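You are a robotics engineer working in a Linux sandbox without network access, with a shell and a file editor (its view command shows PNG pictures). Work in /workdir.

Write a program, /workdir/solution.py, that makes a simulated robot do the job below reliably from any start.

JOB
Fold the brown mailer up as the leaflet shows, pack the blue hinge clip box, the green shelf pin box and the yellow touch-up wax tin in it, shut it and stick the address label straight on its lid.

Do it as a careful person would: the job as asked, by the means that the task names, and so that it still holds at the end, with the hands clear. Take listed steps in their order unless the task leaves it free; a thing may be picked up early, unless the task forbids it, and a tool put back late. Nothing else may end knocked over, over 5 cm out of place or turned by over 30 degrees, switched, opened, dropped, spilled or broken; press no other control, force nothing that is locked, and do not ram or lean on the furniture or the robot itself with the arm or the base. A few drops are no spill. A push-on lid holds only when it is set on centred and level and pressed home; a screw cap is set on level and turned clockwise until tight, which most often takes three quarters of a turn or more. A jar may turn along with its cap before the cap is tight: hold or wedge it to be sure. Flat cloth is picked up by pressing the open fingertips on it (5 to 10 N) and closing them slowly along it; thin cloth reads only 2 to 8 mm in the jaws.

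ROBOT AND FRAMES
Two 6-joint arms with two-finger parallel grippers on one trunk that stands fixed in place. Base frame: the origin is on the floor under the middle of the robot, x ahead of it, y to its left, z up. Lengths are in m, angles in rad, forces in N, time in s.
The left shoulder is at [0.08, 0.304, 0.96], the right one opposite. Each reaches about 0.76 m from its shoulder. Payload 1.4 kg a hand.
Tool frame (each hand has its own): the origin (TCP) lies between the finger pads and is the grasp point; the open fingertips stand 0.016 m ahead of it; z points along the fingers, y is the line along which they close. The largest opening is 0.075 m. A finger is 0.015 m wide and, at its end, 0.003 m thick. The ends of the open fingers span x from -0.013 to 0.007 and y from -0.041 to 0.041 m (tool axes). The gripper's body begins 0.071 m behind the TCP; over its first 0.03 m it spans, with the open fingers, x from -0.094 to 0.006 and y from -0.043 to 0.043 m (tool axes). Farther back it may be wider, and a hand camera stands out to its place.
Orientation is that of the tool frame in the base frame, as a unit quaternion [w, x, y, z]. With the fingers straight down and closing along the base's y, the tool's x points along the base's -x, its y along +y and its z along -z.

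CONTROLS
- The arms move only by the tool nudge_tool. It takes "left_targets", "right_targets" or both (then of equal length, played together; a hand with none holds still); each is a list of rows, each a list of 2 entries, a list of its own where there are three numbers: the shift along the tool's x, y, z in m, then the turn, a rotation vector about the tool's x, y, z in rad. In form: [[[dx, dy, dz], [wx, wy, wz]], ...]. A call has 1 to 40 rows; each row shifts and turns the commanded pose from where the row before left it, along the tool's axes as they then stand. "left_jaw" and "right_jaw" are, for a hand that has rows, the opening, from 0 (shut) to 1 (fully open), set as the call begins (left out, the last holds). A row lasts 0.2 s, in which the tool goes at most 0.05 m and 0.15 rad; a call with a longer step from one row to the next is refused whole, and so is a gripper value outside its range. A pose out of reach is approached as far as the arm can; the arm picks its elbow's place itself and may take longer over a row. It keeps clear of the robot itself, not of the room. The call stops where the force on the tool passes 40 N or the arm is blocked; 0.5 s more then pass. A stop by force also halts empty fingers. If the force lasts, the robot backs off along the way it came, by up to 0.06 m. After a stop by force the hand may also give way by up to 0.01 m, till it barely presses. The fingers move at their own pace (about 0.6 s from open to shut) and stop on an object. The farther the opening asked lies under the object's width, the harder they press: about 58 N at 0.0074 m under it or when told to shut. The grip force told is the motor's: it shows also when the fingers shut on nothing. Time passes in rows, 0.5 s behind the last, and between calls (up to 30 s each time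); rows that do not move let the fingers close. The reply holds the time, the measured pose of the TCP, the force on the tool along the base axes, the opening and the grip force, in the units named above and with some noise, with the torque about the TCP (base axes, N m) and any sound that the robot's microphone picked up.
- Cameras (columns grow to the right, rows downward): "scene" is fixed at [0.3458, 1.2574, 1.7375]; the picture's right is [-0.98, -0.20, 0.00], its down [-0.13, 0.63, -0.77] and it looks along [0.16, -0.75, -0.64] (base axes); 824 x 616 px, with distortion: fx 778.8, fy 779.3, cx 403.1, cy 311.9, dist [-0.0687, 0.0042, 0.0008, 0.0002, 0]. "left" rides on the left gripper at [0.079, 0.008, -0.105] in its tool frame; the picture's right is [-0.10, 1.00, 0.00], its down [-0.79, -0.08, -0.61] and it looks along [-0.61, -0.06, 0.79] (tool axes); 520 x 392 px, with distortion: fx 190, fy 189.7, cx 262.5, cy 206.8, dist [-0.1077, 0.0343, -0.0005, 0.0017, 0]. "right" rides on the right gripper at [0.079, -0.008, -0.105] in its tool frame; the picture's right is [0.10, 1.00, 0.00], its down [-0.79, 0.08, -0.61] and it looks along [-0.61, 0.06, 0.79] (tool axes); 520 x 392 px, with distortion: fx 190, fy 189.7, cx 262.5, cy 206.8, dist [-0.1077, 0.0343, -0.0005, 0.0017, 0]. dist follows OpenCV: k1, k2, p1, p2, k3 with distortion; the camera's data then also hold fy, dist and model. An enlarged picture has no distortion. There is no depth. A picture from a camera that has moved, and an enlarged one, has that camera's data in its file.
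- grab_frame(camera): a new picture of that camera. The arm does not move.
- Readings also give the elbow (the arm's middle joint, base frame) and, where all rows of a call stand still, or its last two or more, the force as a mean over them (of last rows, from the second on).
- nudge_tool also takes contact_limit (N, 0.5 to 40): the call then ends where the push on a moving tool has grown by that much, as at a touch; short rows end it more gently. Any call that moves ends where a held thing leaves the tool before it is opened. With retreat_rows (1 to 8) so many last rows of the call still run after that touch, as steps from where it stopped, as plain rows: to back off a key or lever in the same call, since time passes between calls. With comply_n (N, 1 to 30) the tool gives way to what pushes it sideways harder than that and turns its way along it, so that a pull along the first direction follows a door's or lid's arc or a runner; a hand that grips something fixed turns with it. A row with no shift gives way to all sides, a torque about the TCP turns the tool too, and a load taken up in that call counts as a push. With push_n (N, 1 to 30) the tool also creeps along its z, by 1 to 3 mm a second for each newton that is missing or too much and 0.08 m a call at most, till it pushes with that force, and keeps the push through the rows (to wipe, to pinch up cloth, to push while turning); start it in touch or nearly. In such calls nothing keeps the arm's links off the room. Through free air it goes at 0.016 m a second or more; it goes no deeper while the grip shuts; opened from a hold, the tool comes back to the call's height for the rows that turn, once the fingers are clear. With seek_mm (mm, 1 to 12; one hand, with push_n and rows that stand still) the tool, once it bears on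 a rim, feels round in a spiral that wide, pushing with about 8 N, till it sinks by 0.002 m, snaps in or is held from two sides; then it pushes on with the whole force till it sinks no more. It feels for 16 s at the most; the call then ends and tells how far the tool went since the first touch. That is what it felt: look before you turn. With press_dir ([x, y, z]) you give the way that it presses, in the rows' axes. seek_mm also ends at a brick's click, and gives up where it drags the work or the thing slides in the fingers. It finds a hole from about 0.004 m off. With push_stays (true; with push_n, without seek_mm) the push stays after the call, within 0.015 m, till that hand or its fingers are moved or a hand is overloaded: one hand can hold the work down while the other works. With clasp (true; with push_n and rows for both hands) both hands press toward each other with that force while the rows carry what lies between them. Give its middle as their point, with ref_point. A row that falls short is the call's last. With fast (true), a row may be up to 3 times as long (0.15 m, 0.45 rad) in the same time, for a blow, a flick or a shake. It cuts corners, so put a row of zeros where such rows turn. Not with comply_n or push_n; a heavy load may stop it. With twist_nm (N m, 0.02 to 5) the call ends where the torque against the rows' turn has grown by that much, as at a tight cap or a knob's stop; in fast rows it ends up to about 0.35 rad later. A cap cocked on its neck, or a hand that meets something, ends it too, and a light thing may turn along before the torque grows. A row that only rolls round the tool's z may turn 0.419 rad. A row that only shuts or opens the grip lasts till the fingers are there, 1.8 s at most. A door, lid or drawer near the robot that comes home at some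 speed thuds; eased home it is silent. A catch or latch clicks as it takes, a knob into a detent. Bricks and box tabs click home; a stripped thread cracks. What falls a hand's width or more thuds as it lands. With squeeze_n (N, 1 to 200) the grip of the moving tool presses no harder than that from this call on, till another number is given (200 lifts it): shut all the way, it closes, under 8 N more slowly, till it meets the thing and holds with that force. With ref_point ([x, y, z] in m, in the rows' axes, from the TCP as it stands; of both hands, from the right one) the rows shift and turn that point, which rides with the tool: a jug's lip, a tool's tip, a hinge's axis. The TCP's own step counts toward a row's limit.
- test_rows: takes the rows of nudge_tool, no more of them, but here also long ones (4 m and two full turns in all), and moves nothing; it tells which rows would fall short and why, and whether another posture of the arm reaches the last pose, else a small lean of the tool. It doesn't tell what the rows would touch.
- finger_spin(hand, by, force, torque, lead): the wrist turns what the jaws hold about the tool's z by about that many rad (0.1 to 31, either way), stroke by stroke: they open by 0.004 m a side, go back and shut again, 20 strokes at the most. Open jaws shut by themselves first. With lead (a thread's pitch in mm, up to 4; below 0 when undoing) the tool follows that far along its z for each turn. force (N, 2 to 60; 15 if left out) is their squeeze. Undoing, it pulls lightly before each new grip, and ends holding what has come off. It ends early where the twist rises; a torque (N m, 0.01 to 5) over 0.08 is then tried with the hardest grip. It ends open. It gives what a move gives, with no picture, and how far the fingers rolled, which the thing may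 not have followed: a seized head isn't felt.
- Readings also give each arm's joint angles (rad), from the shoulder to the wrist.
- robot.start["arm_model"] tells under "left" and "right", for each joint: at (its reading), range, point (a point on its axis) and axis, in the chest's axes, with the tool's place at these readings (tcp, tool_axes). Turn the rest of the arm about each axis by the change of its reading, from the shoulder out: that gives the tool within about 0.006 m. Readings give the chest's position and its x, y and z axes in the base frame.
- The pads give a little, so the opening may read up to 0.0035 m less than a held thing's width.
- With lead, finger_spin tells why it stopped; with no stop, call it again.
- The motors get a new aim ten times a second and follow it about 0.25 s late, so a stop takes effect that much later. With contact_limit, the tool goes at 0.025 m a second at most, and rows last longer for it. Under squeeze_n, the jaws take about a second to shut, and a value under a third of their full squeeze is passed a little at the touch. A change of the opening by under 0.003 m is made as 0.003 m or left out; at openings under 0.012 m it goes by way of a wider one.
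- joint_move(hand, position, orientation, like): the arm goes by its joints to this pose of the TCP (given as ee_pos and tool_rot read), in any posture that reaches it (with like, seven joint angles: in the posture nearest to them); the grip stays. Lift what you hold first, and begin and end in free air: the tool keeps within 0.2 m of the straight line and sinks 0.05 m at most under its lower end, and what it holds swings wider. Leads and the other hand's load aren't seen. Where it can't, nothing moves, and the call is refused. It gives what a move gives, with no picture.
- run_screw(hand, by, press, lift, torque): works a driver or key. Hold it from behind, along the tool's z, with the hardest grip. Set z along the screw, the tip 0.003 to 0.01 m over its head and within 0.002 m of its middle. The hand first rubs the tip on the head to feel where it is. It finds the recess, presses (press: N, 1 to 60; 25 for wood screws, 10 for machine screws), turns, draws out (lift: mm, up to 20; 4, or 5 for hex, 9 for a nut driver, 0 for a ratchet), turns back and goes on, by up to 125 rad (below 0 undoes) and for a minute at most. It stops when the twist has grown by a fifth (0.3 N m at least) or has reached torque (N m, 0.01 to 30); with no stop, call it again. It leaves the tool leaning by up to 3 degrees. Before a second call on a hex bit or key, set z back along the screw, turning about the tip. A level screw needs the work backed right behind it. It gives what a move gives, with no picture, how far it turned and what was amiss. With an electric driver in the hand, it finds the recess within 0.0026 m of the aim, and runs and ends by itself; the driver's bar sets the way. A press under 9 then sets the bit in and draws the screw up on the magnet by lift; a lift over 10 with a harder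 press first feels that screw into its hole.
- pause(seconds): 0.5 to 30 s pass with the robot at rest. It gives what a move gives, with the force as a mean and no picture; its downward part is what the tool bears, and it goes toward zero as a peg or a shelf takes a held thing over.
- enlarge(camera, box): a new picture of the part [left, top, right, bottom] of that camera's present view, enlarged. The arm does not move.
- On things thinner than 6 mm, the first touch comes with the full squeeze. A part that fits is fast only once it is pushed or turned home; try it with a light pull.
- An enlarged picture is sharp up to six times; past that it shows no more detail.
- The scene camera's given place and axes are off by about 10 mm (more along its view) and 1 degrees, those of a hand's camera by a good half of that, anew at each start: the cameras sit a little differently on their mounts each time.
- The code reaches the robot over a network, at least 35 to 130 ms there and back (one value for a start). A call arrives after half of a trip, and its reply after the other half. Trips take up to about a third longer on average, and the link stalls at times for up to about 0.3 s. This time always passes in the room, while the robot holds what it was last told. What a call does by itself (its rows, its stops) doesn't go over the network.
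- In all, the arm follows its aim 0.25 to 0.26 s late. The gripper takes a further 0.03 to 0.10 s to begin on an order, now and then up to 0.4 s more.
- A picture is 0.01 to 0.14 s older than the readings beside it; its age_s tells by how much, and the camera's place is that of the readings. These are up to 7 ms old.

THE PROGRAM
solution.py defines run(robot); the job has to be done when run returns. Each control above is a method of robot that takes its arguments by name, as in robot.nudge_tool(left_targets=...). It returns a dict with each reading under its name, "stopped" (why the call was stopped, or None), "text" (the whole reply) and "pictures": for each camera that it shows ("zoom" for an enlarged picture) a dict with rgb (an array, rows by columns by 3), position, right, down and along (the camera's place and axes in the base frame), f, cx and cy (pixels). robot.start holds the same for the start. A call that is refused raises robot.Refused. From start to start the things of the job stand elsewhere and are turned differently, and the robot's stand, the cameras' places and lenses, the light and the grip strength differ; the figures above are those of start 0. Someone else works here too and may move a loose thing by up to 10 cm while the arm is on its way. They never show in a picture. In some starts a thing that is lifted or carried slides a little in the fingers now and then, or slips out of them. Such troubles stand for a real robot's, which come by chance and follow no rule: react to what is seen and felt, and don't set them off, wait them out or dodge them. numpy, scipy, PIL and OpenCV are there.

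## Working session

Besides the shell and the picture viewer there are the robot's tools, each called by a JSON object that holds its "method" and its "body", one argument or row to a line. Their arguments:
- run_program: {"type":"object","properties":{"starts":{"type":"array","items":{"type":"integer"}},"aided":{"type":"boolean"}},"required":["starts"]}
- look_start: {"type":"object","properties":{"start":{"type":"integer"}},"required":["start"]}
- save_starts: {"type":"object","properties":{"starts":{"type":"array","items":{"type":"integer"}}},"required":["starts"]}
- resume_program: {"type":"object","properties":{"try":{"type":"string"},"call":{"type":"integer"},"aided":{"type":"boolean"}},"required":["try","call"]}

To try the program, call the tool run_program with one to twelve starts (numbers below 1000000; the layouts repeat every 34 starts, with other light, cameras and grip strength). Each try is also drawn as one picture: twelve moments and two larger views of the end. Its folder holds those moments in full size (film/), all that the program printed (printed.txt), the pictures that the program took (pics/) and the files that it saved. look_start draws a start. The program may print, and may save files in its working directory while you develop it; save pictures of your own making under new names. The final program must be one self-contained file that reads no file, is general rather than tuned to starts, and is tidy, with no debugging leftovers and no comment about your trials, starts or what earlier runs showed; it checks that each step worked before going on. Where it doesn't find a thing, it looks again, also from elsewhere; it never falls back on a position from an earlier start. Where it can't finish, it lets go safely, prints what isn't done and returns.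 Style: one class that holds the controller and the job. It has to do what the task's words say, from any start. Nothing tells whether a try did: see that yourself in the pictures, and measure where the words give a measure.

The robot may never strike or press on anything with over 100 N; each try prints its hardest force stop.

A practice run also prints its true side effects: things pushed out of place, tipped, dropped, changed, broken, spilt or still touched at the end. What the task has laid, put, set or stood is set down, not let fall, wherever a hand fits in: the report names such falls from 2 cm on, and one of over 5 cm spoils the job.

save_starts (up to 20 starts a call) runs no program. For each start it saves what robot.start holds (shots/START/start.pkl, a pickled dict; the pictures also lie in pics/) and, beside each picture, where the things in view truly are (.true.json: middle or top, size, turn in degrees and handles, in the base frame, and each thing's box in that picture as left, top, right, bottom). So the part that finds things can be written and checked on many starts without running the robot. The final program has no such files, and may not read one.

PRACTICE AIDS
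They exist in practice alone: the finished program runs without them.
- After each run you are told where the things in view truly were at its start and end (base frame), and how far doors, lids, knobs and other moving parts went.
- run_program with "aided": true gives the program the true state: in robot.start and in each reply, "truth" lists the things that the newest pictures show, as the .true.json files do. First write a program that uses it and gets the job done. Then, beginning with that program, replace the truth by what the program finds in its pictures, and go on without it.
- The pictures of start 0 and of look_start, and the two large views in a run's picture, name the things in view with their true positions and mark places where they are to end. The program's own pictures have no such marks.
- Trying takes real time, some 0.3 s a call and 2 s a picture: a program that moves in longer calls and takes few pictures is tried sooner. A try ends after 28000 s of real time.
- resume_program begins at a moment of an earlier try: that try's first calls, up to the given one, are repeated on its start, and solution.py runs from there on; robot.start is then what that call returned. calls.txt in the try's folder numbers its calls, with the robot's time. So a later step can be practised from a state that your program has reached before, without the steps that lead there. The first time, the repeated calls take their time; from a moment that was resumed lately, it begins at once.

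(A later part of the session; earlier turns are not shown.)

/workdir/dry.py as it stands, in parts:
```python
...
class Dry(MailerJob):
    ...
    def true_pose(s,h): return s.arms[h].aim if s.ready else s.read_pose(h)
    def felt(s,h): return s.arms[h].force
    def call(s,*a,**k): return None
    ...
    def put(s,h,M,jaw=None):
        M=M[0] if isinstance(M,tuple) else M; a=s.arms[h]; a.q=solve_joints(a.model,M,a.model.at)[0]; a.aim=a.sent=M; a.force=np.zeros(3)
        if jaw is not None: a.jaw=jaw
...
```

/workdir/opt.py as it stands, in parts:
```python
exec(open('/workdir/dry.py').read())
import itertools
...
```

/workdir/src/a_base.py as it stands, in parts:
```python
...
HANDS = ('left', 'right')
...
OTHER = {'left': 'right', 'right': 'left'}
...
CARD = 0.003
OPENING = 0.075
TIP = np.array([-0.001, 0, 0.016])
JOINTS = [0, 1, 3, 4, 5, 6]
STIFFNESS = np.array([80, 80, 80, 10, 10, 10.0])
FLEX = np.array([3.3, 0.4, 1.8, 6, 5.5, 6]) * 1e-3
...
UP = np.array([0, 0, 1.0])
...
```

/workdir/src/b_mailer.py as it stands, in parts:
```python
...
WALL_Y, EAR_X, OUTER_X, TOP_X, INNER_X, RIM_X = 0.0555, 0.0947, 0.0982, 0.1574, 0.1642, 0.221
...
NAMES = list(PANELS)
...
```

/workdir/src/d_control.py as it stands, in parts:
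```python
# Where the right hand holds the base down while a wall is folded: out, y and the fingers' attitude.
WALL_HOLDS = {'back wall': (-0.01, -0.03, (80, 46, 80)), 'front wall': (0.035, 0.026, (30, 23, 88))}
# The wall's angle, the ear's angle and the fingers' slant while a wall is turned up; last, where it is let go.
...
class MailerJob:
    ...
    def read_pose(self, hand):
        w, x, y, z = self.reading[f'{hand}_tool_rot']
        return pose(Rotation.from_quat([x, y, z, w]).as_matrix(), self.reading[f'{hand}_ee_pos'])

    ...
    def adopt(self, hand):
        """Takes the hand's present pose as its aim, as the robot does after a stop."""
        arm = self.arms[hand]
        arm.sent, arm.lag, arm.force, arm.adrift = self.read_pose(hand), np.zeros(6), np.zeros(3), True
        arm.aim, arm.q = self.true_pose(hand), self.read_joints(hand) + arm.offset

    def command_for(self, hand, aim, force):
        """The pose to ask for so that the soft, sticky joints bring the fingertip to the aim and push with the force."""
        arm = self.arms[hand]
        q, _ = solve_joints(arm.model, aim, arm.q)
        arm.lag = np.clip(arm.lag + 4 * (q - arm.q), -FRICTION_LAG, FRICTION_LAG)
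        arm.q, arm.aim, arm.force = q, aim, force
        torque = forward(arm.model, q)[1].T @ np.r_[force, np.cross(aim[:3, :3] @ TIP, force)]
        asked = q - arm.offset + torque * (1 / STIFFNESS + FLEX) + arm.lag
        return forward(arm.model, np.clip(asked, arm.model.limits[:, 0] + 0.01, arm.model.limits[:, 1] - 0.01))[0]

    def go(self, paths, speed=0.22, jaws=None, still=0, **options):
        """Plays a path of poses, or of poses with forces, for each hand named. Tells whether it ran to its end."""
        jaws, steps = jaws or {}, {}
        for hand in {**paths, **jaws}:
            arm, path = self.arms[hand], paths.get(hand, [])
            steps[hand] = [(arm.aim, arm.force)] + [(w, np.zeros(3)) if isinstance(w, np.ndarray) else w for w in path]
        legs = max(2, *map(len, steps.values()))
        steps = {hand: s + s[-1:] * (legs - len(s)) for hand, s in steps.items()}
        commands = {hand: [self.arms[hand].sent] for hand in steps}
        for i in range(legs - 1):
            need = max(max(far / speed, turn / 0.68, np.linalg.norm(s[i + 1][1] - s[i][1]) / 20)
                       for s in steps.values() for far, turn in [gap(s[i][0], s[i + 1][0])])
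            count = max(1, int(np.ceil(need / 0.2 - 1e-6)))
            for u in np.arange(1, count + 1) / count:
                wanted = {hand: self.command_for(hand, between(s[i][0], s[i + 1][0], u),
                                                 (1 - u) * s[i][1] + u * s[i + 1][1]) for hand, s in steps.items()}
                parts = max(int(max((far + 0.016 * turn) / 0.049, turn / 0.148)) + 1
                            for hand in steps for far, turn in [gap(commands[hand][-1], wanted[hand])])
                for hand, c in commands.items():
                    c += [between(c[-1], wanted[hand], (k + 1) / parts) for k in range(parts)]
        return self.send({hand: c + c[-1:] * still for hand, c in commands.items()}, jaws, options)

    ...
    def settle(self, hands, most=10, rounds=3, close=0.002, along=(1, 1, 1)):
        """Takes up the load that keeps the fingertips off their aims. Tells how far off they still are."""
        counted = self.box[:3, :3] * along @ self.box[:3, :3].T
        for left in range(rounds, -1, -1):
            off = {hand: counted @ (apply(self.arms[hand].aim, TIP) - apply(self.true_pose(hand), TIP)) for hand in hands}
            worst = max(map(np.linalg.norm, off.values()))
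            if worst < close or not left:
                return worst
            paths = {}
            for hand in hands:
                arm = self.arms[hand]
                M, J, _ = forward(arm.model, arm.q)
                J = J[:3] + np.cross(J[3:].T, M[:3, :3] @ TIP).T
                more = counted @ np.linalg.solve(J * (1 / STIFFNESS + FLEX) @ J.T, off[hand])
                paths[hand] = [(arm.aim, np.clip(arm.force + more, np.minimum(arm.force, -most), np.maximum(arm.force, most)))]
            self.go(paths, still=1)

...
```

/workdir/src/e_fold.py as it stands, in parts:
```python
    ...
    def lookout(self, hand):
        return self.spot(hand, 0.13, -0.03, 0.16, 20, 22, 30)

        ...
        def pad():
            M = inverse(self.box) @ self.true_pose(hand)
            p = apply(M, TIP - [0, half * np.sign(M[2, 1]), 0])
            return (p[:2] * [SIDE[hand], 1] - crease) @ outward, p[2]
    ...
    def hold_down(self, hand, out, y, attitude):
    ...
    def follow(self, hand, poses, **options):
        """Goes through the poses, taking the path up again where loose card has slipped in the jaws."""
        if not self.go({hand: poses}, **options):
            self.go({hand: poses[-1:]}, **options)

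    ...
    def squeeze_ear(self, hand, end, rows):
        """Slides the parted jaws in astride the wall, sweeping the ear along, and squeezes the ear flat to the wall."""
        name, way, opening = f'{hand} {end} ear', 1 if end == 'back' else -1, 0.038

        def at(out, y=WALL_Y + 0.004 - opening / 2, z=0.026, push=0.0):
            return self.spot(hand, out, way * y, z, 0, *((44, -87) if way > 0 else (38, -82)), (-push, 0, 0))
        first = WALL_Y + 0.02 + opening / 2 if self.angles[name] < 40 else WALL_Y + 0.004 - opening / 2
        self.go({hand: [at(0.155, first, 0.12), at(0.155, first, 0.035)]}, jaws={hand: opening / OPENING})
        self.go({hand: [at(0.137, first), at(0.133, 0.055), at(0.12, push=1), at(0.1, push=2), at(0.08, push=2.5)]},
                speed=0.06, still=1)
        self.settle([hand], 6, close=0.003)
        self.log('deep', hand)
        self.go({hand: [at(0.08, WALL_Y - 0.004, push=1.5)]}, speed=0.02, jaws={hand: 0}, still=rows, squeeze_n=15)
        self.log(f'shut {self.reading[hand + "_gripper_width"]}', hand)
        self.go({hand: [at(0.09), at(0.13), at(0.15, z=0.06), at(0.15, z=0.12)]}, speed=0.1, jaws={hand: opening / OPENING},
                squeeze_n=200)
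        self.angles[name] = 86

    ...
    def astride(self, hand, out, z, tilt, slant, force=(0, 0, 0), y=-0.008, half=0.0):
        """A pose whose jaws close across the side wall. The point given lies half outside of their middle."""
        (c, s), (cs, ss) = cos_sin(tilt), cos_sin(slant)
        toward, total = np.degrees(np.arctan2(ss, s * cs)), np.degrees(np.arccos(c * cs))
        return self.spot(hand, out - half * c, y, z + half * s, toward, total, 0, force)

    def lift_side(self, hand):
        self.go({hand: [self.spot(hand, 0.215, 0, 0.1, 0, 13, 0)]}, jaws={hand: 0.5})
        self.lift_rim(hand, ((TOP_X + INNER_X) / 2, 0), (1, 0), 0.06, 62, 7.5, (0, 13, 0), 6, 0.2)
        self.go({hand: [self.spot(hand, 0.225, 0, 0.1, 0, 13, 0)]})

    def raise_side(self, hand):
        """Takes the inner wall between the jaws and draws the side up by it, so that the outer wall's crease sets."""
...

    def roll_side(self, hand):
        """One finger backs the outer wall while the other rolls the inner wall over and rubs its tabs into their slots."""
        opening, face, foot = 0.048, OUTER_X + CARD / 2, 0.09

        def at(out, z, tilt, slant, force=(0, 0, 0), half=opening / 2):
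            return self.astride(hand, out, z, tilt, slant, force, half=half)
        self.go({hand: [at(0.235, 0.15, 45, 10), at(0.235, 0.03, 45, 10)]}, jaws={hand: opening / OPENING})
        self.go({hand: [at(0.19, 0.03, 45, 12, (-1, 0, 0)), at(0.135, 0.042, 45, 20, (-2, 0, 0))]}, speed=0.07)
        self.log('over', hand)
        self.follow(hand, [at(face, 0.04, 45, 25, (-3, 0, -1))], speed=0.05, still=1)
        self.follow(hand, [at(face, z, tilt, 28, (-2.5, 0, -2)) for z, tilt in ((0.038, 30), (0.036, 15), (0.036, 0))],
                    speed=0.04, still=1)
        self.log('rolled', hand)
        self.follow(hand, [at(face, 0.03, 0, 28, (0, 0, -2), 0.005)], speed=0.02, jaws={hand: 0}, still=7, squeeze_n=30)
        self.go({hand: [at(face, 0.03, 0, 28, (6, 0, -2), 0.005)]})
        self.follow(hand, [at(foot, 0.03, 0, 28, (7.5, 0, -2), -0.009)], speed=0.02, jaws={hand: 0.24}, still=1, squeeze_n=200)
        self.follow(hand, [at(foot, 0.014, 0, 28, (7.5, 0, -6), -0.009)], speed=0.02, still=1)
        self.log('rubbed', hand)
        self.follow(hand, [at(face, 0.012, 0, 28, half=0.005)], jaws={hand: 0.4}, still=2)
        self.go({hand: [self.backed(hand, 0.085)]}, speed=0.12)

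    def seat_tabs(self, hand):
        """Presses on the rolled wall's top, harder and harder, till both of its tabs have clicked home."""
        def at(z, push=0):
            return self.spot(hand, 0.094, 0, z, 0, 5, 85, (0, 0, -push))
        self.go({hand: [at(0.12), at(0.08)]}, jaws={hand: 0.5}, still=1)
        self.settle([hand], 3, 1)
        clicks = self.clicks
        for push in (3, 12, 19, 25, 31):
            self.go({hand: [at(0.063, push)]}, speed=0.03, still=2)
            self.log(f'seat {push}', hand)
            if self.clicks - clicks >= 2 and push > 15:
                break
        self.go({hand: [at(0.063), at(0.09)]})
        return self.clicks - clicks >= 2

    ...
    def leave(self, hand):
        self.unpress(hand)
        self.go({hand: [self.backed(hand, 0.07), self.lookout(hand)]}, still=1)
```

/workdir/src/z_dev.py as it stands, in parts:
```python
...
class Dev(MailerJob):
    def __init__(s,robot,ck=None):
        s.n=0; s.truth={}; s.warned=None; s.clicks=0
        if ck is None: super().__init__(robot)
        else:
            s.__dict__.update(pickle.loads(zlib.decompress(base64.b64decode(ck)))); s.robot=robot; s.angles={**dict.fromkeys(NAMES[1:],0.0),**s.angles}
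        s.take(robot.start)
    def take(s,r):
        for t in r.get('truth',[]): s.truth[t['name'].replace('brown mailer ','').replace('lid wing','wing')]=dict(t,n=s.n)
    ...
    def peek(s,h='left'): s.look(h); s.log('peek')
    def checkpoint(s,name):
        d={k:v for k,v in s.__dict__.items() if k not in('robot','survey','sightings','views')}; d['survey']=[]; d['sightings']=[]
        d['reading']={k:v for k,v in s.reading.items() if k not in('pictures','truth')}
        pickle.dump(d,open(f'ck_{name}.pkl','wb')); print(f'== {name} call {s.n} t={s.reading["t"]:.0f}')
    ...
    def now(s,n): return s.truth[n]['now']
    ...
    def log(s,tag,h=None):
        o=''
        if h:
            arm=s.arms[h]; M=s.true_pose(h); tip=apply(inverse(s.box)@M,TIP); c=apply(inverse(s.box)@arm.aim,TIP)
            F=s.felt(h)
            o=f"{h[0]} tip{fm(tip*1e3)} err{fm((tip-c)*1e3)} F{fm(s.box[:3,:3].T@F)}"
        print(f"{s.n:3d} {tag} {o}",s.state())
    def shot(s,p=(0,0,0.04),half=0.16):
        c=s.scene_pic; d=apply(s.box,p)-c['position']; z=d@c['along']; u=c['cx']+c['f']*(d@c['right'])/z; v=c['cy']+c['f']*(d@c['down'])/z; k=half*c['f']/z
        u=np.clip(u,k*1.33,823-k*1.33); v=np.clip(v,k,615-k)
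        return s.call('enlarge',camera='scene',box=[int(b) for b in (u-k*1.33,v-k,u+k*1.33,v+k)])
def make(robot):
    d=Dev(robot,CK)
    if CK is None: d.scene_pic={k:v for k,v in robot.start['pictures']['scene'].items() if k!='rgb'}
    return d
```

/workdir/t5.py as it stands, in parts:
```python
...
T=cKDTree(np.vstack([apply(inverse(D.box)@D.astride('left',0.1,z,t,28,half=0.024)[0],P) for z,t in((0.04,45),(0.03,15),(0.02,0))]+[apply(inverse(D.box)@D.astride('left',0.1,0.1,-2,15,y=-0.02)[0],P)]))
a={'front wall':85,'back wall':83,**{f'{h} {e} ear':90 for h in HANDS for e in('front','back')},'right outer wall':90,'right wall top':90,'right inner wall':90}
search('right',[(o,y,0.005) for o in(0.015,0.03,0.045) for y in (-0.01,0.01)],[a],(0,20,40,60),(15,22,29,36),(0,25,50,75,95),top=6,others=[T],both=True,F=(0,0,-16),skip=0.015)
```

```bash
cd /workdir && python3 - <<'E'
import re
p='src/d_control.py'; s=open(p).read()
s=s.replace("""self.read_pose(hand), np.zeros(6), np.zeros(3), True""","""self.read_pose(hand), np.zeros(6), np.zeros(6), True""")
s=s.replace('''        """The pose to ask for so that the soft, sticky joints bring the fingertip to the aim and push with the force."""''','''        """The pose to ask for so that the soft, sticky joints bring the fingertip to the aim and push with the force.

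        The force has six entries: its last three are a torque about the fingertip.
        """''')
s=s.replace("np.r_[force, np.cross(aim[:3, :3] @ TIP, force)]","np.r_[force[:3], force[3:] + np.cross(aim[:3, :3] @ TIP, force[:3])]")
s=s.replace("""            steps[hand] = [(arm.aim, arm.force)] + [(w, np.zeros(3)) if isinstance(w, np.ndarray) else w for w in path]
""","""            path = [(w, []) if isinstance(w, np.ndarray) else w for w in [(arm.aim, arm.force), *path]]
            steps[hand] = [(M, np.pad(force, (0, 6 - len(force)))) for M, force in path]
""")
s=s.replace("more = counted @ np.linalg.solve(J * (1 / STIFFNESS + FLEX) @ J.T, off[hand])","more = np.pad(counted @ np.linalg.solve(J * (1 / STIFFNESS + FLEX) @ J.T, off[hand]), (0, 3))")
open(p,'w').write(s)
p='src/a_base.py'; s=open(p).read()
s=s.replace("TIP = np.array([-0.001, 0, 0.016])\n","TIP = np.array([-0.001, 0, 0.016])\nPALM_EDGE = np.array([0.006, 0, -0.066])\n")
open(p,'w').write(s)
p='src/z_dev.py'; s=open(p).read()
s=s.replace("s.angles={**dict.fromkeys(NAMES[1:],0.0),**s.angles}\n","s.angles={**dict.fromkeys(NAMES[1:],0.0),**s.angles}\n            for a in s.arms.values(): a.force=np.pad(a.force,(0,6-len(a.force)))\n")
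open(p,'w').write(s)
p='dry.py'; s=open(p).read()
s=s.replace("a.force=np.zeros(3)","a.force=np.zeros(6)").replace("return s.arms[h].force","return s.arms[h].force[:3]")
open(p,'w').write(s)
p='src/e_fold.py'; s=open(p).read()
a=s.index("    def roll_side"); b=s.index("    def seat_tabs")
s=s[:a]+'''    def roll_side(self, hand, squeeze=10, single=False):
        """One finger backs the outer wall while the other rolls the inner wall over; then the palm presses its tabs home."""
        opening, face = 0.048, OUTER_X + CARD / 2

        def at(out, z, tilt, slant, force=(0, 0, 0), half=opening / 2, y=-0.008):
            return self.astride(hand, out, z, tilt, slant, force, y, half)

        def palm(z, push):
            M, force = at(face, z, 0, 50, (0, 0, -push), 0.005, 0.026)
            return M, np.r_[force, np.cross(M[:3, :3] @ (PALM_EDGE - TIP), force)]
        self.go({hand: [at(0.235, 0.15, 45, 10), at(0.235, 0.03, 45, 10)]}, jaws={hand: opening / OPENING})
        self.go({hand: [at(0.19, 0.03, 45, 12, (-1, 0, 0)), at(0.135, 0.042, 45, 20, (-2, 0, 0))]}, speed=0.07)
        self.log('over', hand)
        self.follow(hand, [at(face, 0.04, 45, 25, (-3, 0, -1))], speed=0.05, still=1)
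        self.follow(hand, [at(face, z, tilt, 28, (-2.5, 0, -2)) for z, tilt in ((0.038, 30), (0.036, 15), (0.036, 0))],
                    speed=0.04, still=1)
        self.log('rolled', hand)
        self.follow(hand, [at(face, 0.03, 0, 50, (-2, 0, -1), y=0.026)], speed=0.05)
        self.log('slanted', hand)
        clicks = self.clicks
        self.follow(hand, [palm(0.028, 1)], speed=0.02, jaws={hand: 0}, still=7, squeeze_n=squeeze)
        self.log(f'shut {self.reading[hand + "_gripper_width"]} {self.reading[hand + "_grasp_force"]}', hand)
        for push in (8, 16, 24, 30):
            self.follow(hand, [palm(0.016, push)], speed=0.02, still=2)
            self.log(f'palm {push} {self.reading[hand + "_gripper_width"]}', hand)
            if self.clicks - clicks >= 2:
                break
        self.shot()
        self.follow(hand, [palm(0.016, 0)], jaws={hand: 0.4}, still=2, squeeze_n=200)
        self.go({hand: [palm(0.08, 0)]}, speed=0.12)
        return self.clicks - clicks >= 2

'''+s[b:]
open(p,'w').write(s)
E
cat > t1.py <<'E'
exec(open('/workdir/dry.py').read())
A={'front wall':86,'back wall':84,**{f'{h} {e} ear':88 for h in HANDS for e in('front','back')}}
for b in((0.394,0,-100),(0.4,0.1,-80),(0.4,0.25,-65)):
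  D=Dry(*b,A,thr=0.005,quiet=True); print(b)
  for h in HANDS: D.put(h,D.lookout(h),0)
  for h in HANDS:
    D.reading={h+'_gripper_width':0,h+'_grasp_force':0,**D.reading}
    print(h,'hold'); D.hold_down(OTHER[h], 0.015, -0.01, (60, 29, 0)); print('roll'); D.roll_side(h); D.go({h:[D.lookout(h)]})
    D.leave(OTHER[h])
E
python3 t1.py
```

```text
(0.394, 0, -100)
left hold
roll
 5 rows5 l[-83 -8 57] ltip-lfe:-0
 6 rows7 l[-76 -8 36] ltip-lfe:0 lfin-lfe:2
 7 rows4 l[-76 26 30] ltip-lfe:2 ltip-lbe:2 lfin-lfe:2 lfin-lbe:2
 8 rows12 l[-95 26 28] ltip-lbe:-1 lfin-lfe:-1 lfin-lbe:-1
 9 rows5 l[-95 26 16] ltip-lbe:-1 lfin-lfe:-1 lfin-lbe:-1 lpal-lfe:-1
10 rows5 l[-95 26 16] ltip-lbe:-1 lfin-lfe:-1 lfin-lbe:-1 lpal-lfe:-1
11 rows5 l[-95 26 16] ltip-lbe:-1 lfin-lfe:-1 lfin-lbe:-1 lpal-lfe:-1
12 rows4 l[-95 26 16] ltip-lbe:-1 lfin-lfe:-1 lfin-lbe:-1 lpal-lfe:-1 lBODYcam:-10
13 rows10 l[-95 26 16] lpal-lfe:-1 lBODYcam:2
right hold
roll
23 rows5 r[83 -8 57] rtip-rfe:-0
24 rows7 r[76 -8 36] rtip-rfe:0 rfin-rfe:2
25 rows4 r[76 26 30] rtip-rfe:2 rtip-rbe:2 rfin-rfe:2 rfin-rbe:2
26 rows12 r[95 26 28] rtip-rbe:-1 rfin-rfe:-1 rfin-rbe:-1
27 rows5 r[95 26 16] rtip-rbe:-1 rfin-rfe:-1 rfin-rbe:-1 rpal-rfe:-1
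28 rows5 r[95 26 16] rtip-rbe:-1 rfin-rfe:-1 rfin-rbe:-1 rpal-rfe:-1
29 rows5 r[95 26 16] rtip-rbe:-1 rfin-rfe:-1 rfin-rbe:-1 rpal-rfe:-1 rBODYcam:-11
30 rows4 r[95 26 16] rtip-rbe:-1 rfin-rfe:-1 rfin-rbe:-1 rpal-rfe:-1 rBODYcam:-27
31 rows10 r[95 26 16] rpal-rfe:-1 rBODYcam:-17
(0.4, 0.1, -80)
left hold
roll
 5 rows5 l[-83 -8 57] ltip-lfe:-0
 6 rows7 l[-76 -8 36] ltip-lfe:0 lfin-lfe:2
 7 rows4 l[-76 26 30] ltip-lfe:2 ltip-lbe:2 lfin-lfe:2 lfin-lbe:2
 8 rows12 l[-95 26 28] ltip-lbe:-1 lfin-lfe:-1 lfin-lbe:-1
 9 rows5 l[-95 26 16] ltip-lbe:-1 lfin-lfe:-1 lfin-lbe:-1 lpal-lfe:-1
10 rows5 l[-95 26 16] ltip-lbe:-1 lfin-lfe:-1 lfin-lbe:-1 lpal-lfe:-1
11 rows5 l[-95 26 16] ltip-lbe:-1 lfin-lfe:-1 lfin-lbe:-1 lpal-lfe:-1 lBODYcam:-17
12 rows4 l[-95 26 16] ltip-lbe:-1 lfin-lfe:-1 lfin-lbe:-1 lpal-lfe:-1 lBODYcam:-35
13 rows10 l[-95 26 16] lpal-lfe:-1 lBODYcam:-24
right hold
roll
23 rows5 r[83 -8 57] rtip-rfe:-0
24 rows7 r[76 -8 36] rtip-rfe:0 rfin-rfe:2
25 rows4 r[76 26 30] rtip-rfe:2 rtip-rbe:2 rfin-rfe:2 rfin-rbe:2
26 rows12 r[95 26 28] rtip-rbe:-1 rfin-rfe:-1 rfin-rbe:-1
27 rows5 r[95 26 16] rtip-rbe:-1 rfin-rfe:-1 rfin-rbe:-1 rpal-rfe:-1
28 rows5 r[95 26 16] rtip-rbe:-1 rfin-rfe:-1 rfin-rbe:-1 rpal-rfe:-1
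29 rows5 r[95 26 16] rtip-rbe:-1 rfin-rfe:-1 rfin-rbe:-1 rpal-rfe:-1
30 rows4 r[95 26 16] rtip-rbe:-1 rfin-rfe:-1 rfin-rbe:-1 rpal-rfe:-1 rBODYcam:4
31 rows10 r[95 26 16] rpal-rfe:-1
(0.4, 0.25, -65)
left hold
 2 rows8 r[15 -10 5] rpal-fw:-1
roll
 3 rows9 l[-218 -8 47] lBODYcam:-17 rpal-fw:-1
 4 rows9 l[-118 -8 59] lBODYcam:-8 rpal-fw:-1
 5 rows5 l[-83 -8 57] ltip-lfe:-0 rpal-fw:-1
 6 rows7 l[-76 -8 36] ltip-lfe:0 lfin-lfe:2 rpal-fw:-1
 7 rows4 l[-76 26 30] ltip-lfe:2 ltip-lbe:2 lfin-lfe:2 lfin-lbe:2 rpal-fw:-1
 8 rows12 l[-95 26 28] ltip-lbe:-1 lfin-lfe:-1 lfin-lbe:-1 rpal-fw:-1
 9 rows5 l[-95 26 16] ltip-lbe:-1 lfin-lfe:-1 lfin-lbe:-1 lpal-lfe:-1 rpal-fw:-1
10 rows5 l[-95 26 16] ltip-lbe:-1 lfin-lfe:-1 lfin-lbe:-1 lpal-lfe:-1 lBODYcam:-8 rpal-fw:-1
11 rows5 l[-95 26 16] ltip-lbe:-1 lfin-lfe:-1 lfin-lbe:-1 lpal-lfe:-1 lBODYcam:-34 rpal-fw:-1
12 rows4 l[-95 26 16] ltip-lbe:-1 lfin-lfe:-1 lfin-lbe:-1 lpal-lfe:-1 lBODYcam:-53 rpal-fw:-1
13 rows10 l[-95 26 16] lpal-lfe:-1 lBODYcam:-41 rpal-fw:-1
14 rows3 l[-95 26 80] rpal-fw:-1
15 rows7 l[-130 -30 160] rpal-fw:-1
16 rows5 r[17 -14 11] rfin-fw:2 rpal-fw:-1
17 rows2 r[18 -16 14] rfin-fw:1 rpal-fw:-1
18 rows8 r[130 -30 160] rtip-fw:4 rfin-fw:2
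right hold
roll
23 rows5 r[83 -8 57] rtip-rfe:-0
24 rows7 r[76 -8 36] rtip-rfe:0 rfin-rfe:2
25 rows4 r[76 26 30] rtip-rfe:2 rtip-rbe:2 rfin-rfe:2 rfin-rbe:2
26 rows12 r[95 26 28] rtip-rbe:-1 rfin-rfe:-1 rfin-rbe:-1
27 rows5 r[95 26 16] rtip-rbe:-1 rfin-rfe:-1 rfin-rbe:-1 rpal-rfe:-1
28 rows5 r[95 26 16] rtip-rbe:-1 rfin-rfe:-1 rfin-rbe:-1 rpal-rfe:-1
29 rows5 r[95 26 16] rtip-rbe:-1 rfin-rfe:-1 rfin-rbe:-1 rpal-rfe:-1
30 rows4 r[95 26 16] rtip-rbe:-1 rfin-rfe:-1 rfin-rbe:-1 rpal-rfe:-1
31 rows10 r[95 26 16] rpal-rfe:-1
```

```bash
cd /workdir && cat > e2.py <<'E'
def run(robot):
    d=make(robot); h='right'
    d.hold_down('left', 0.015, -0.01, (60, 29, 0))
    d.lift_side(h); d.go({h:[d.lookout(h)]},still=1); d.peek(h)
    for i in range(2):
        d.raise_side(h); d.go({h:[d.lookout(h)]},still=1); d.peek(h)
        if d.now('right outer wall')>30: break
    d.checkpoint('raised')
    print(d.roll_side(h)); d.go({h:[d.lookout(h)]},still=1); d.peek(h)
E
./mk e2.py 62 slid
```

```text
resume 062_start32 call 285
```

{"method": "resume_program", "body": {
  "try": "062_start32",
  "call": 285,
  "aided": true
}}

```text
start 32: the program ran to its end; ended at 609 s after 38 calls; force stops 1, the hardest at 42 N; side effects: sp box is still touched; picture: runs/063_start32/film.png
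truly, at the start (base frame, m): brown mailer middle [0.418, -0.009, 0.741], turned -96.0 degrees; blue hinge clip box middle [0.505, 0.387, 0.749], turned 174.0 degrees; brown mailer inside top [0.422, -0.01, 0.743], turned -96.0 degrees; green shelf pin box middle [0.487, 0.286, 0.748], turned 15.0 degrees; yellow touch-up wax tin middle [0.572, 0.26, 0.748], turned -102.0 degrees; address label middle [0.525, -0.321, 0.815], turned -111.0 degrees; brown mailer left front ear middle [0.347, 0.118, 0.741], turned to -0.0 degrees (shut 90.0, open 0.0); brown mailer left inner wall middle [0.438, 0.183, 0.741], turned to 0.0 degrees (shut 90.0, open 0.0); brown mailer left wall top middle [0.434, 0.151, 0.741], turned to 0.0 degrees (shut 90.0, open 0.0); brown mailer right inner wall middle [0.399, -0.202, 0.741], turned to 0.0 degrees (shut 90.0, open 0.0); brown mailer left outer wall middle [0.431, 0.118, 0.741], turned to -0.0 degrees (shut 90.0, open 0.0); label feeder middle [0.565, -0.336, 0.777], turned -111.0 degrees; brown mailer right wall top middle [0.403, -0.17, 0.741], turned to 0.0 degrees (shut 90.0, open 0.0); brown mailer right front ear middle [0.323, -0.12, 0.741], turned to -0.0 degrees (shut 90.0, open 0.0); brown mailer front wall middle [0.334, -0.001, 0.741], turned to 0.0 degrees (shut 90.0, open 0.0); brown mailer left back ear middle [0.513, 0.101, 0.741], turned to 0.0 degrees (shut 90.0, open 0.0)
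truly, at the end (base frame, m): brown mailer middle [0.387, 0.101, 0.741], turned -79.0 degrees; blue hinge clip box middle [0.505, 0.387, 0.749], turned 174.0 degrees; brown mailer inside top [0.391, 0.102, 0.743], turned -79.0 degrees; green shelf pin box middle [0.448, 0.25, 0.748], turned -6.0 degrees; yellow touch-up wax tin middle [0.572, 0.26, 0.748], turned -102.0 degrees; address label middle [0.525, -0.32, 0.815], turned -111.0 degrees; brown mailer front wall middle [0.332, 0.091, 0.771], turned to 89.2 degrees (shut 90.0, open 0.0); brown mailer left inner wall middle [0.37, 0.191, 0.773], turned to 98.6 degrees (shut 90.0, open 0.0); brown mailer left front ear middle [0.339, 0.189, 0.77], turned to 89.5 degrees (shut 90.0, open 0.0); brown mailer left outer wall middle [0.369, 0.198, 0.771], turned to 89.6 degrees (shut 90.0, open 0.0); brown mailer back wall middle [0.443, 0.112, 0.771], turned to 88.0 degrees (shut 90.0, open 0.0); brown mailer left wall top middle [0.37, 0.195, 0.801], turned to 80.6 degrees (shut 90.0, open 0.0); brown mailer left back ear middle [0.401, 0.2, 0.77], turned to 89.5 degrees (shut 90.0, open 0.0); brown mailer right inner wall middle [0.408, -0.006, 0.81], turned to 43.4 degrees (shut 90.0, open 0.0); brown mailer right lid wing middle [0.467, 0.005, 0.855], turned to 0.3 degrees (shut 90.0, open 0.0); brown mailer right front ear middle [0.374, 0.001, 0.77], turned to 88.8 degrees (shut 90.0, open 0.0)
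truly, parts that move: brown mailer left front ear turns from 90 (shut) to 0 (open) degrees: -0 at the start, -0 to 113.1 on the way, 89.5 at the end; brown mailer left inner wall turns from 90 (shut) to 0 (open) degrees: 0 at the start, -0.1 to 110.8 on the way, 98.6 at the end; brown mailer left wall top turns from 90 (shut) to 0 (open) degrees: 0 at the start, -0.3 to 80.7 on the way, 80.6 at the end; brown mailer right inner wall turns from 90 (shut) to 0 (open) degrees: 0 at the start, 0 to 75.7 on the way, 43.4 at the end; brown mailer left outer wall turns from 90 (shut) to 0 (open) degrees: -0 at the start, -0 to 92.1 on the way, 89.6 at the end; brown mailer right wall top turns from 90 (shut) to 0 (open) degrees: 0 at the start, -1.1 to 94.6 on the way, 62.6 at the end; brown mailer right front ear turns from 90 (shut) to 0 (open) degrees: -0 at the start, -0 to 93.9 on the way, 88.8 at the end; brown mailer front wall turns from 90 (shut) to 0 (open) degrees: 0 at the start, 0 to 89.2 on the way, 89.2 at the end
291 rim [61.5  1. ] r tip[204 -1 5] err[1 -1 1] F[-9 -0 -4]  dbox[-2 -0 0]
292 lifted [27.3 54.9] r tip[170 -1 59] err[-2 -1 0] F[-6 0 -6] riw=54 rwt=12 dbox[-2 -0 0]
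293 left r tip[208 -1 64] err[-0 -1 -0] F[-0 0 -1] riw=24 rwt=2 dbox[-2 -0 0]
296 peek   dbox[-2 -0 0]
298 around r tip[183 -22 26] err[1 -2 0] F[-1 0 -1] row=2 rwt=4 dbox[-2 -0 0]
299 shut 0.0022 r tip[186 -21 31] err[-0 -1 -1] F[0 0 0] riw=32 row=6 rwt=6 dbox[-2 -0 0]
301 dwelt r tip[98 -19 101] err[-1 1 2] F[-2 0 -2] riw=4 rwt=-1 dbox[-2 -0 0]
306 peek  riw=14 row=50 rwt=1 dbox[-2 -0 0]
== raised call 306 t=580
308 over r tip[112 -10 63] err[-6 -2 4] F[-2 1 -1] riw=20 row=90 rwt=5 dbox[-2 -0 0]
310 rolled r tip[76 -4 40] err[0 4 4] F[-3 0 -3] rfe=94 riw=53 rwt=72 dbox[-2 -0 0]
311 slanted r tip[76 15 22] err[1 -11 -8] F[-2 3 -1] riw=52 rwt=86 dbox[-2 -0 0]
312 shut 0.0242 10.2 r tip[90 20 24] err[-5 -6 -4] F[1 0 1] rbe=90 rfe=90 riw=66 rwt=95 dbox[-2 -0 0]
313 palm 8 0.0244 r tip[89 21 23] err[-6 -5 7] F[0 4 -8]  dbox[-2 -0 0]
314 palm 16 0.0248 r tip[87 22 21] err[-8 -4 5] F[1 3 -13] riw=69 rwt=93 dbox[-2 -0 0]
   !! 315 stopped in row 4 (right hand): the force on the tool passed its limit at 42 N (the readings are from after the stop); the commanded pose is now the measured one
317 palm 24 0.0232 r tip[89 21 13] err[-6 -5 -3] F[2 2 -16] riw=76 row=89 rwt=89 dbox[-3 1 1]
318 palm 30 0.0232 r tip[88 22 14] err[-6 -4 -2] F[2 1 -20]  dbox[-3 1 1]
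False
323 peek  riw=43 row=67 rwt=63 dbox[-3 1 1]
```

```bash
cd /workdir && python3 - <<'E'
p='src/a_base.py'; s=open(p).read()
s=s.replace("PALM_EDGE = np.array([0.006, 0, -0.066])","PALM_EDGE = np.array([0.006, 0, -0.071])")
open(p,'w').write(s)
p='src/e_fold.py'; s=open(p).read()
a=s.index("    def roll_side"); b=s.index("    def seat_tabs")
s=s[:a]+'''    def roll_side(self, hand):
        """One finger backs the outer wall while the other rolls the inner wall over; then the palm presses its tabs home."""
        opening, face, foot, clicks = 0.048, OUTER_X + CARD / 2, 0.09, self.clicks

        def at(out, z, tilt, slant, force=(0, 0, 0), half=opening / 2):
            return self.astride(hand, out, z, tilt, slant, force, np.interp(slant, (25, 50), (-0.008, 0.026)), half)

        def palm(z, rub, push):
            M, force = at(foot, z, 0, 50, (7, 0, -rub), -0.009)
            return M, np.r_[force - UP * push, np.cross(M[:3, :3] @ (PALM_EDGE - TIP), -UP * push)]
        self.go({hand: [at(0.235, 0.15, 45, 10), at(0.235, 0.03, 45, 10)]}, jaws={hand: opening / OPENING})
        self.go({hand: [at(0.19, 0.03, 45, 20, (-1, 0, 0)), at(0.135, 0.042, 45, 36, (-2, 0, 0))]}, speed=0.07)
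        self.log('over', hand)
        self.follow(hand, [at(face, 0.04, 45, 42, (-3, 0, -1))], speed=0.05, still=1)
        self.follow(hand, [at(face, *u, (-2.5, 0, -1.5)) for u in ((0.038, 30, 46), (0.036, 15, 49), (0.036, 0, 50))],
                    speed=0.04, still=1)
        self.log('rolled', hand)
        self.follow(hand, [at(face, 0.03, 0, 50, (0, 0, -1), 0.005)], speed=0.02, jaws={hand: 0}, still=7, squeeze_n=35)
        self.log(f'shut {self.reading[hand + "_gripper_width"]} {self.reading[hand + "_grasp_force"]}', hand)
        self.go({hand: [at(face, 0.03, 0, 50, (6, 0, -1), 0.005)]})
        self.follow(hand, [palm(0.03, 1, 0)], speed=0.02, jaws={hand: 0.24}, still=1, squeeze_n=200)
        self.follow(hand, [palm(0.015, 4, 2)], speed=0.02, still=1)
        self.log('rubbed', hand)
        for push in (8, 14, 19):
            if self.clicks - clicks >= 2 or not self.go({hand: [palm(0.013, 3, push)]}, speed=0.02, still=2):
                break
            self.log(f'palm {push}', hand)
        self.shot()
        self.follow(hand, [at(face, 0.014, 0, 50, half=0.005)], jaws={hand: 0.4}, still=2)
        self.go({hand: [at(face, 0.08, 0, 45, half=0.005)]}, speed=0.12)
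        return self.clicks - clicks >= 2

'''+s[b:]
open(p,'w').write(s)
E
sed -i 's/,(0.4,0.25,-65))/)/' t1.py; python3 t1.py | sed 's/ [lr]\(tip\|fin\|pal\)-[lr][fb]e:-\?[0-9]*//g' | awk 'NF!=5'
cat > e2.py <<'E'
def run(robot):
    d=make(robot); h='right'
    print(d.roll_side(h)); d.go({h:[d.lookout(h)]},still=1); d.peek(h)
E
./mk e2.py 63 raised
```

```text
(0.394, 0, -100)
left hold
roll
right hold
roll
30 rows4 r[99 26 13] rBODYcam:2
31 rows4 r[99 26 13] rBODYcam:-14
32 rows4 r[99 26 13] rBODYcam:-28
33 rows8 r[95 26 14] rBODYcam:-13
(0.4, 0.1, -80)
left hold
roll
11 rows4 l[-99 26 13] lBODYcam:-0
12 rows4 l[-99 26 13] lBODYcam:-19
13 rows4 l[-99 26 13] lBODYcam:-34
14 rows8 l[-95 26 14] lBODYcam:-17
right hold
roll
resume 063_start32 call 306
```

{"method": "resume_program", "body": {
  "try": "063_start32",
  "call": 306,
  "aided": true
}}

```text
start 32: the program ran to its end; ended at 601 s after 13 calls; force stops 0; side effects: sp box is still touched; picture: runs/064_start32/film.png
truly, at the start (base frame, m): brown mailer middle [0.418, -0.009, 0.741], turned -96.0 degrees; blue hinge clip box middle [0.505, 0.387, 0.749], turned 174.0 degrees; brown mailer inside top [0.422, -0.01, 0.743], turned -96.0 degrees; green shelf pin box middle [0.487, 0.286, 0.748], turned 15.0 degrees; yellow touch-up wax tin middle [0.572, 0.26, 0.748], turned -102.0 degrees; address label middle [0.525, -0.321, 0.815], turned -111.0 degrees; brown mailer left front ear middle [0.347, 0.118, 0.741], turned to -0.0 degrees (shut 90.0, open 0.0); brown mailer left inner wall middle [0.438, 0.183, 0.741], turned to 0.0 degrees (shut 90.0, open 0.0); brown mailer left wall top middle [0.434, 0.151, 0.741], turned to 0.0 degrees (shut 90.0, open 0.0);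 brown mailer right inner wall middle [0.399, -0.202, 0.741], turned to 0.0 degrees (shut 90.0, open 0.0); brown mailer left outer wall middle [0.431, 0.118, 0.741], turned to -0.0 degrees (shut 90.0, open 0.0); label feeder middle [0.565, -0.336, 0.777], turned -111.0 degrees; brown mailer right wall top middle [0.403, -0.17, 0.741], turned to 0.0 degrees (shut 90.0, open 0.0); brown mailer right front ear middle [0.323, -0.12, 0.741], turned to -0.0 degrees (shut 90.0, open 0.0); brown mailer front wall middle [0.334, -0.001, 0.741], turned to 0.0 degrees (shut 90.0, open 0.0); brown mailer left back ear middle [0.513, 0.101, 0.741], turned to 0.0 degrees (shut 90.0, open 0.0)
truly, at the end (base frame, m): brown mailer middle [0.387, 0.099, 0.741], turned -80.0 degrees; blue hinge clip box middle [0.505, 0.387, 0.749], turned 174.0 degrees; brown mailer inside top [0.391, 0.1, 0.743], turned -80.0 degrees; green shelf pin box middle [0.448, 0.25, 0.748], turned -6.0 degrees; yellow touch-up wax tin middle [0.572, 0.26, 0.748], turned -102.0 degrees; address label middle [0.525, -0.32, 0.815], turned -111.0 degrees; brown mailer front wall middle [0.332, 0.089, 0.771], turned to 89.3 degrees (shut 90.0, open 0.0); brown mailer left inner wall middle [0.37, 0.189, 0.773], turned to 98.6 degrees (shut 90.0, open 0.0); brown mailer left front ear middle [0.339, 0.187, 0.77], turned to 89.5 degrees (shut 90.0, open 0.0); brown mailer left outer wall middle [0.369, 0.196, 0.771], turned to 89.6 degrees (shut 90.0, open 0.0); brown mailer back wall middle [0.442, 0.109, 0.771], turned to 89.3 degrees (shut 90.0, open 0.0); brown mailer left wall top middle [0.37, 0.193, 0.801], turned to 80.6 degrees (shut 90.0, open 0.0); brown mailer left back ear middle [0.401, 0.198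, 0.77], turned to 89.5 degrees (shut 90.0, open 0.0); brown mailer right lid wing middle [0.463, 0.003, 0.855], turned to 0.3 degrees (shut 90.0, open 0.0); brown mailer right inner wall middle [0.403, 0.009, 0.773], turned to 98.4 degrees (shut 90.0, open 0.0); brown mailer right front ear middle [0.373, 0.0, 0.77], turned to 89.5 degrees (shut 90.0, open 0.0)
truly, parts that move: brown mailer left front ear turns from 90 (shut) to 0 (open) degrees: -0 at the start, -0 to 89.5 on the way, 89.5 at the end; brown mailer left inner wall turns from 90 (shut) to 0 (open) degrees: 0 at the start, 0 to 98.6 on the way, 98.6 at the end; brown mailer left wall top turns from 90 (shut) to 0 (open) degrees: 0 at the start, 0 to 80.7 on the way, 80.6 at the end; brown mailer right inner wall turns from 90 (shut) to 0 (open) degrees: 0 at the start, 0 to 111.2 on the way, 98.4 at the end; brown mailer left outer wall turns from 90 (shut) to 0 (open) degrees: -0 at the start, -0 to 89.6 on the way, 89.6 at the end; brown mailer right wall top turns from 90 (shut) to 0 (open) degrees: 0 at the start, -1.1 to 80.9 on the way, 80.8 at the end; brown mailer right front ear turns from 90 (shut) to 0 (open) degrees: -0 at the start, -0 to 94 on the way, 89.5 at the end; brown mailer front wall turns from 90 (shut) to 0 (open) degrees: 0 at the start, 0 to 89.3 on the way, 89.3 at the end
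308 over r tip[115 4 60] err[-3 -3 1] F[-3 2 -2] riw=24 row=90 rwt=8 dbox[-2 -0 0]
310 rolled r tip[75 26 38] err[-0 -0 2] F[-3 1 -2] rfe=94 riw=61 rwt=69 dbox[-3 -0 1]
311 shut 0.0085 37.6 r tip[96 28 34] err[1 2 4] F[-0 0 -1] rbe=90 rfe=90 riw=111 dbox[-3 -0 1]
   !! 314 heard: click, click
314 rubbed r tip[99 25 19] err[-0 -1 4] F[7 1 -5] riw=100 rwt=81 dbox[-1 0 0]
True
319 peek  bw=89 dbox[-1 0 0]
```

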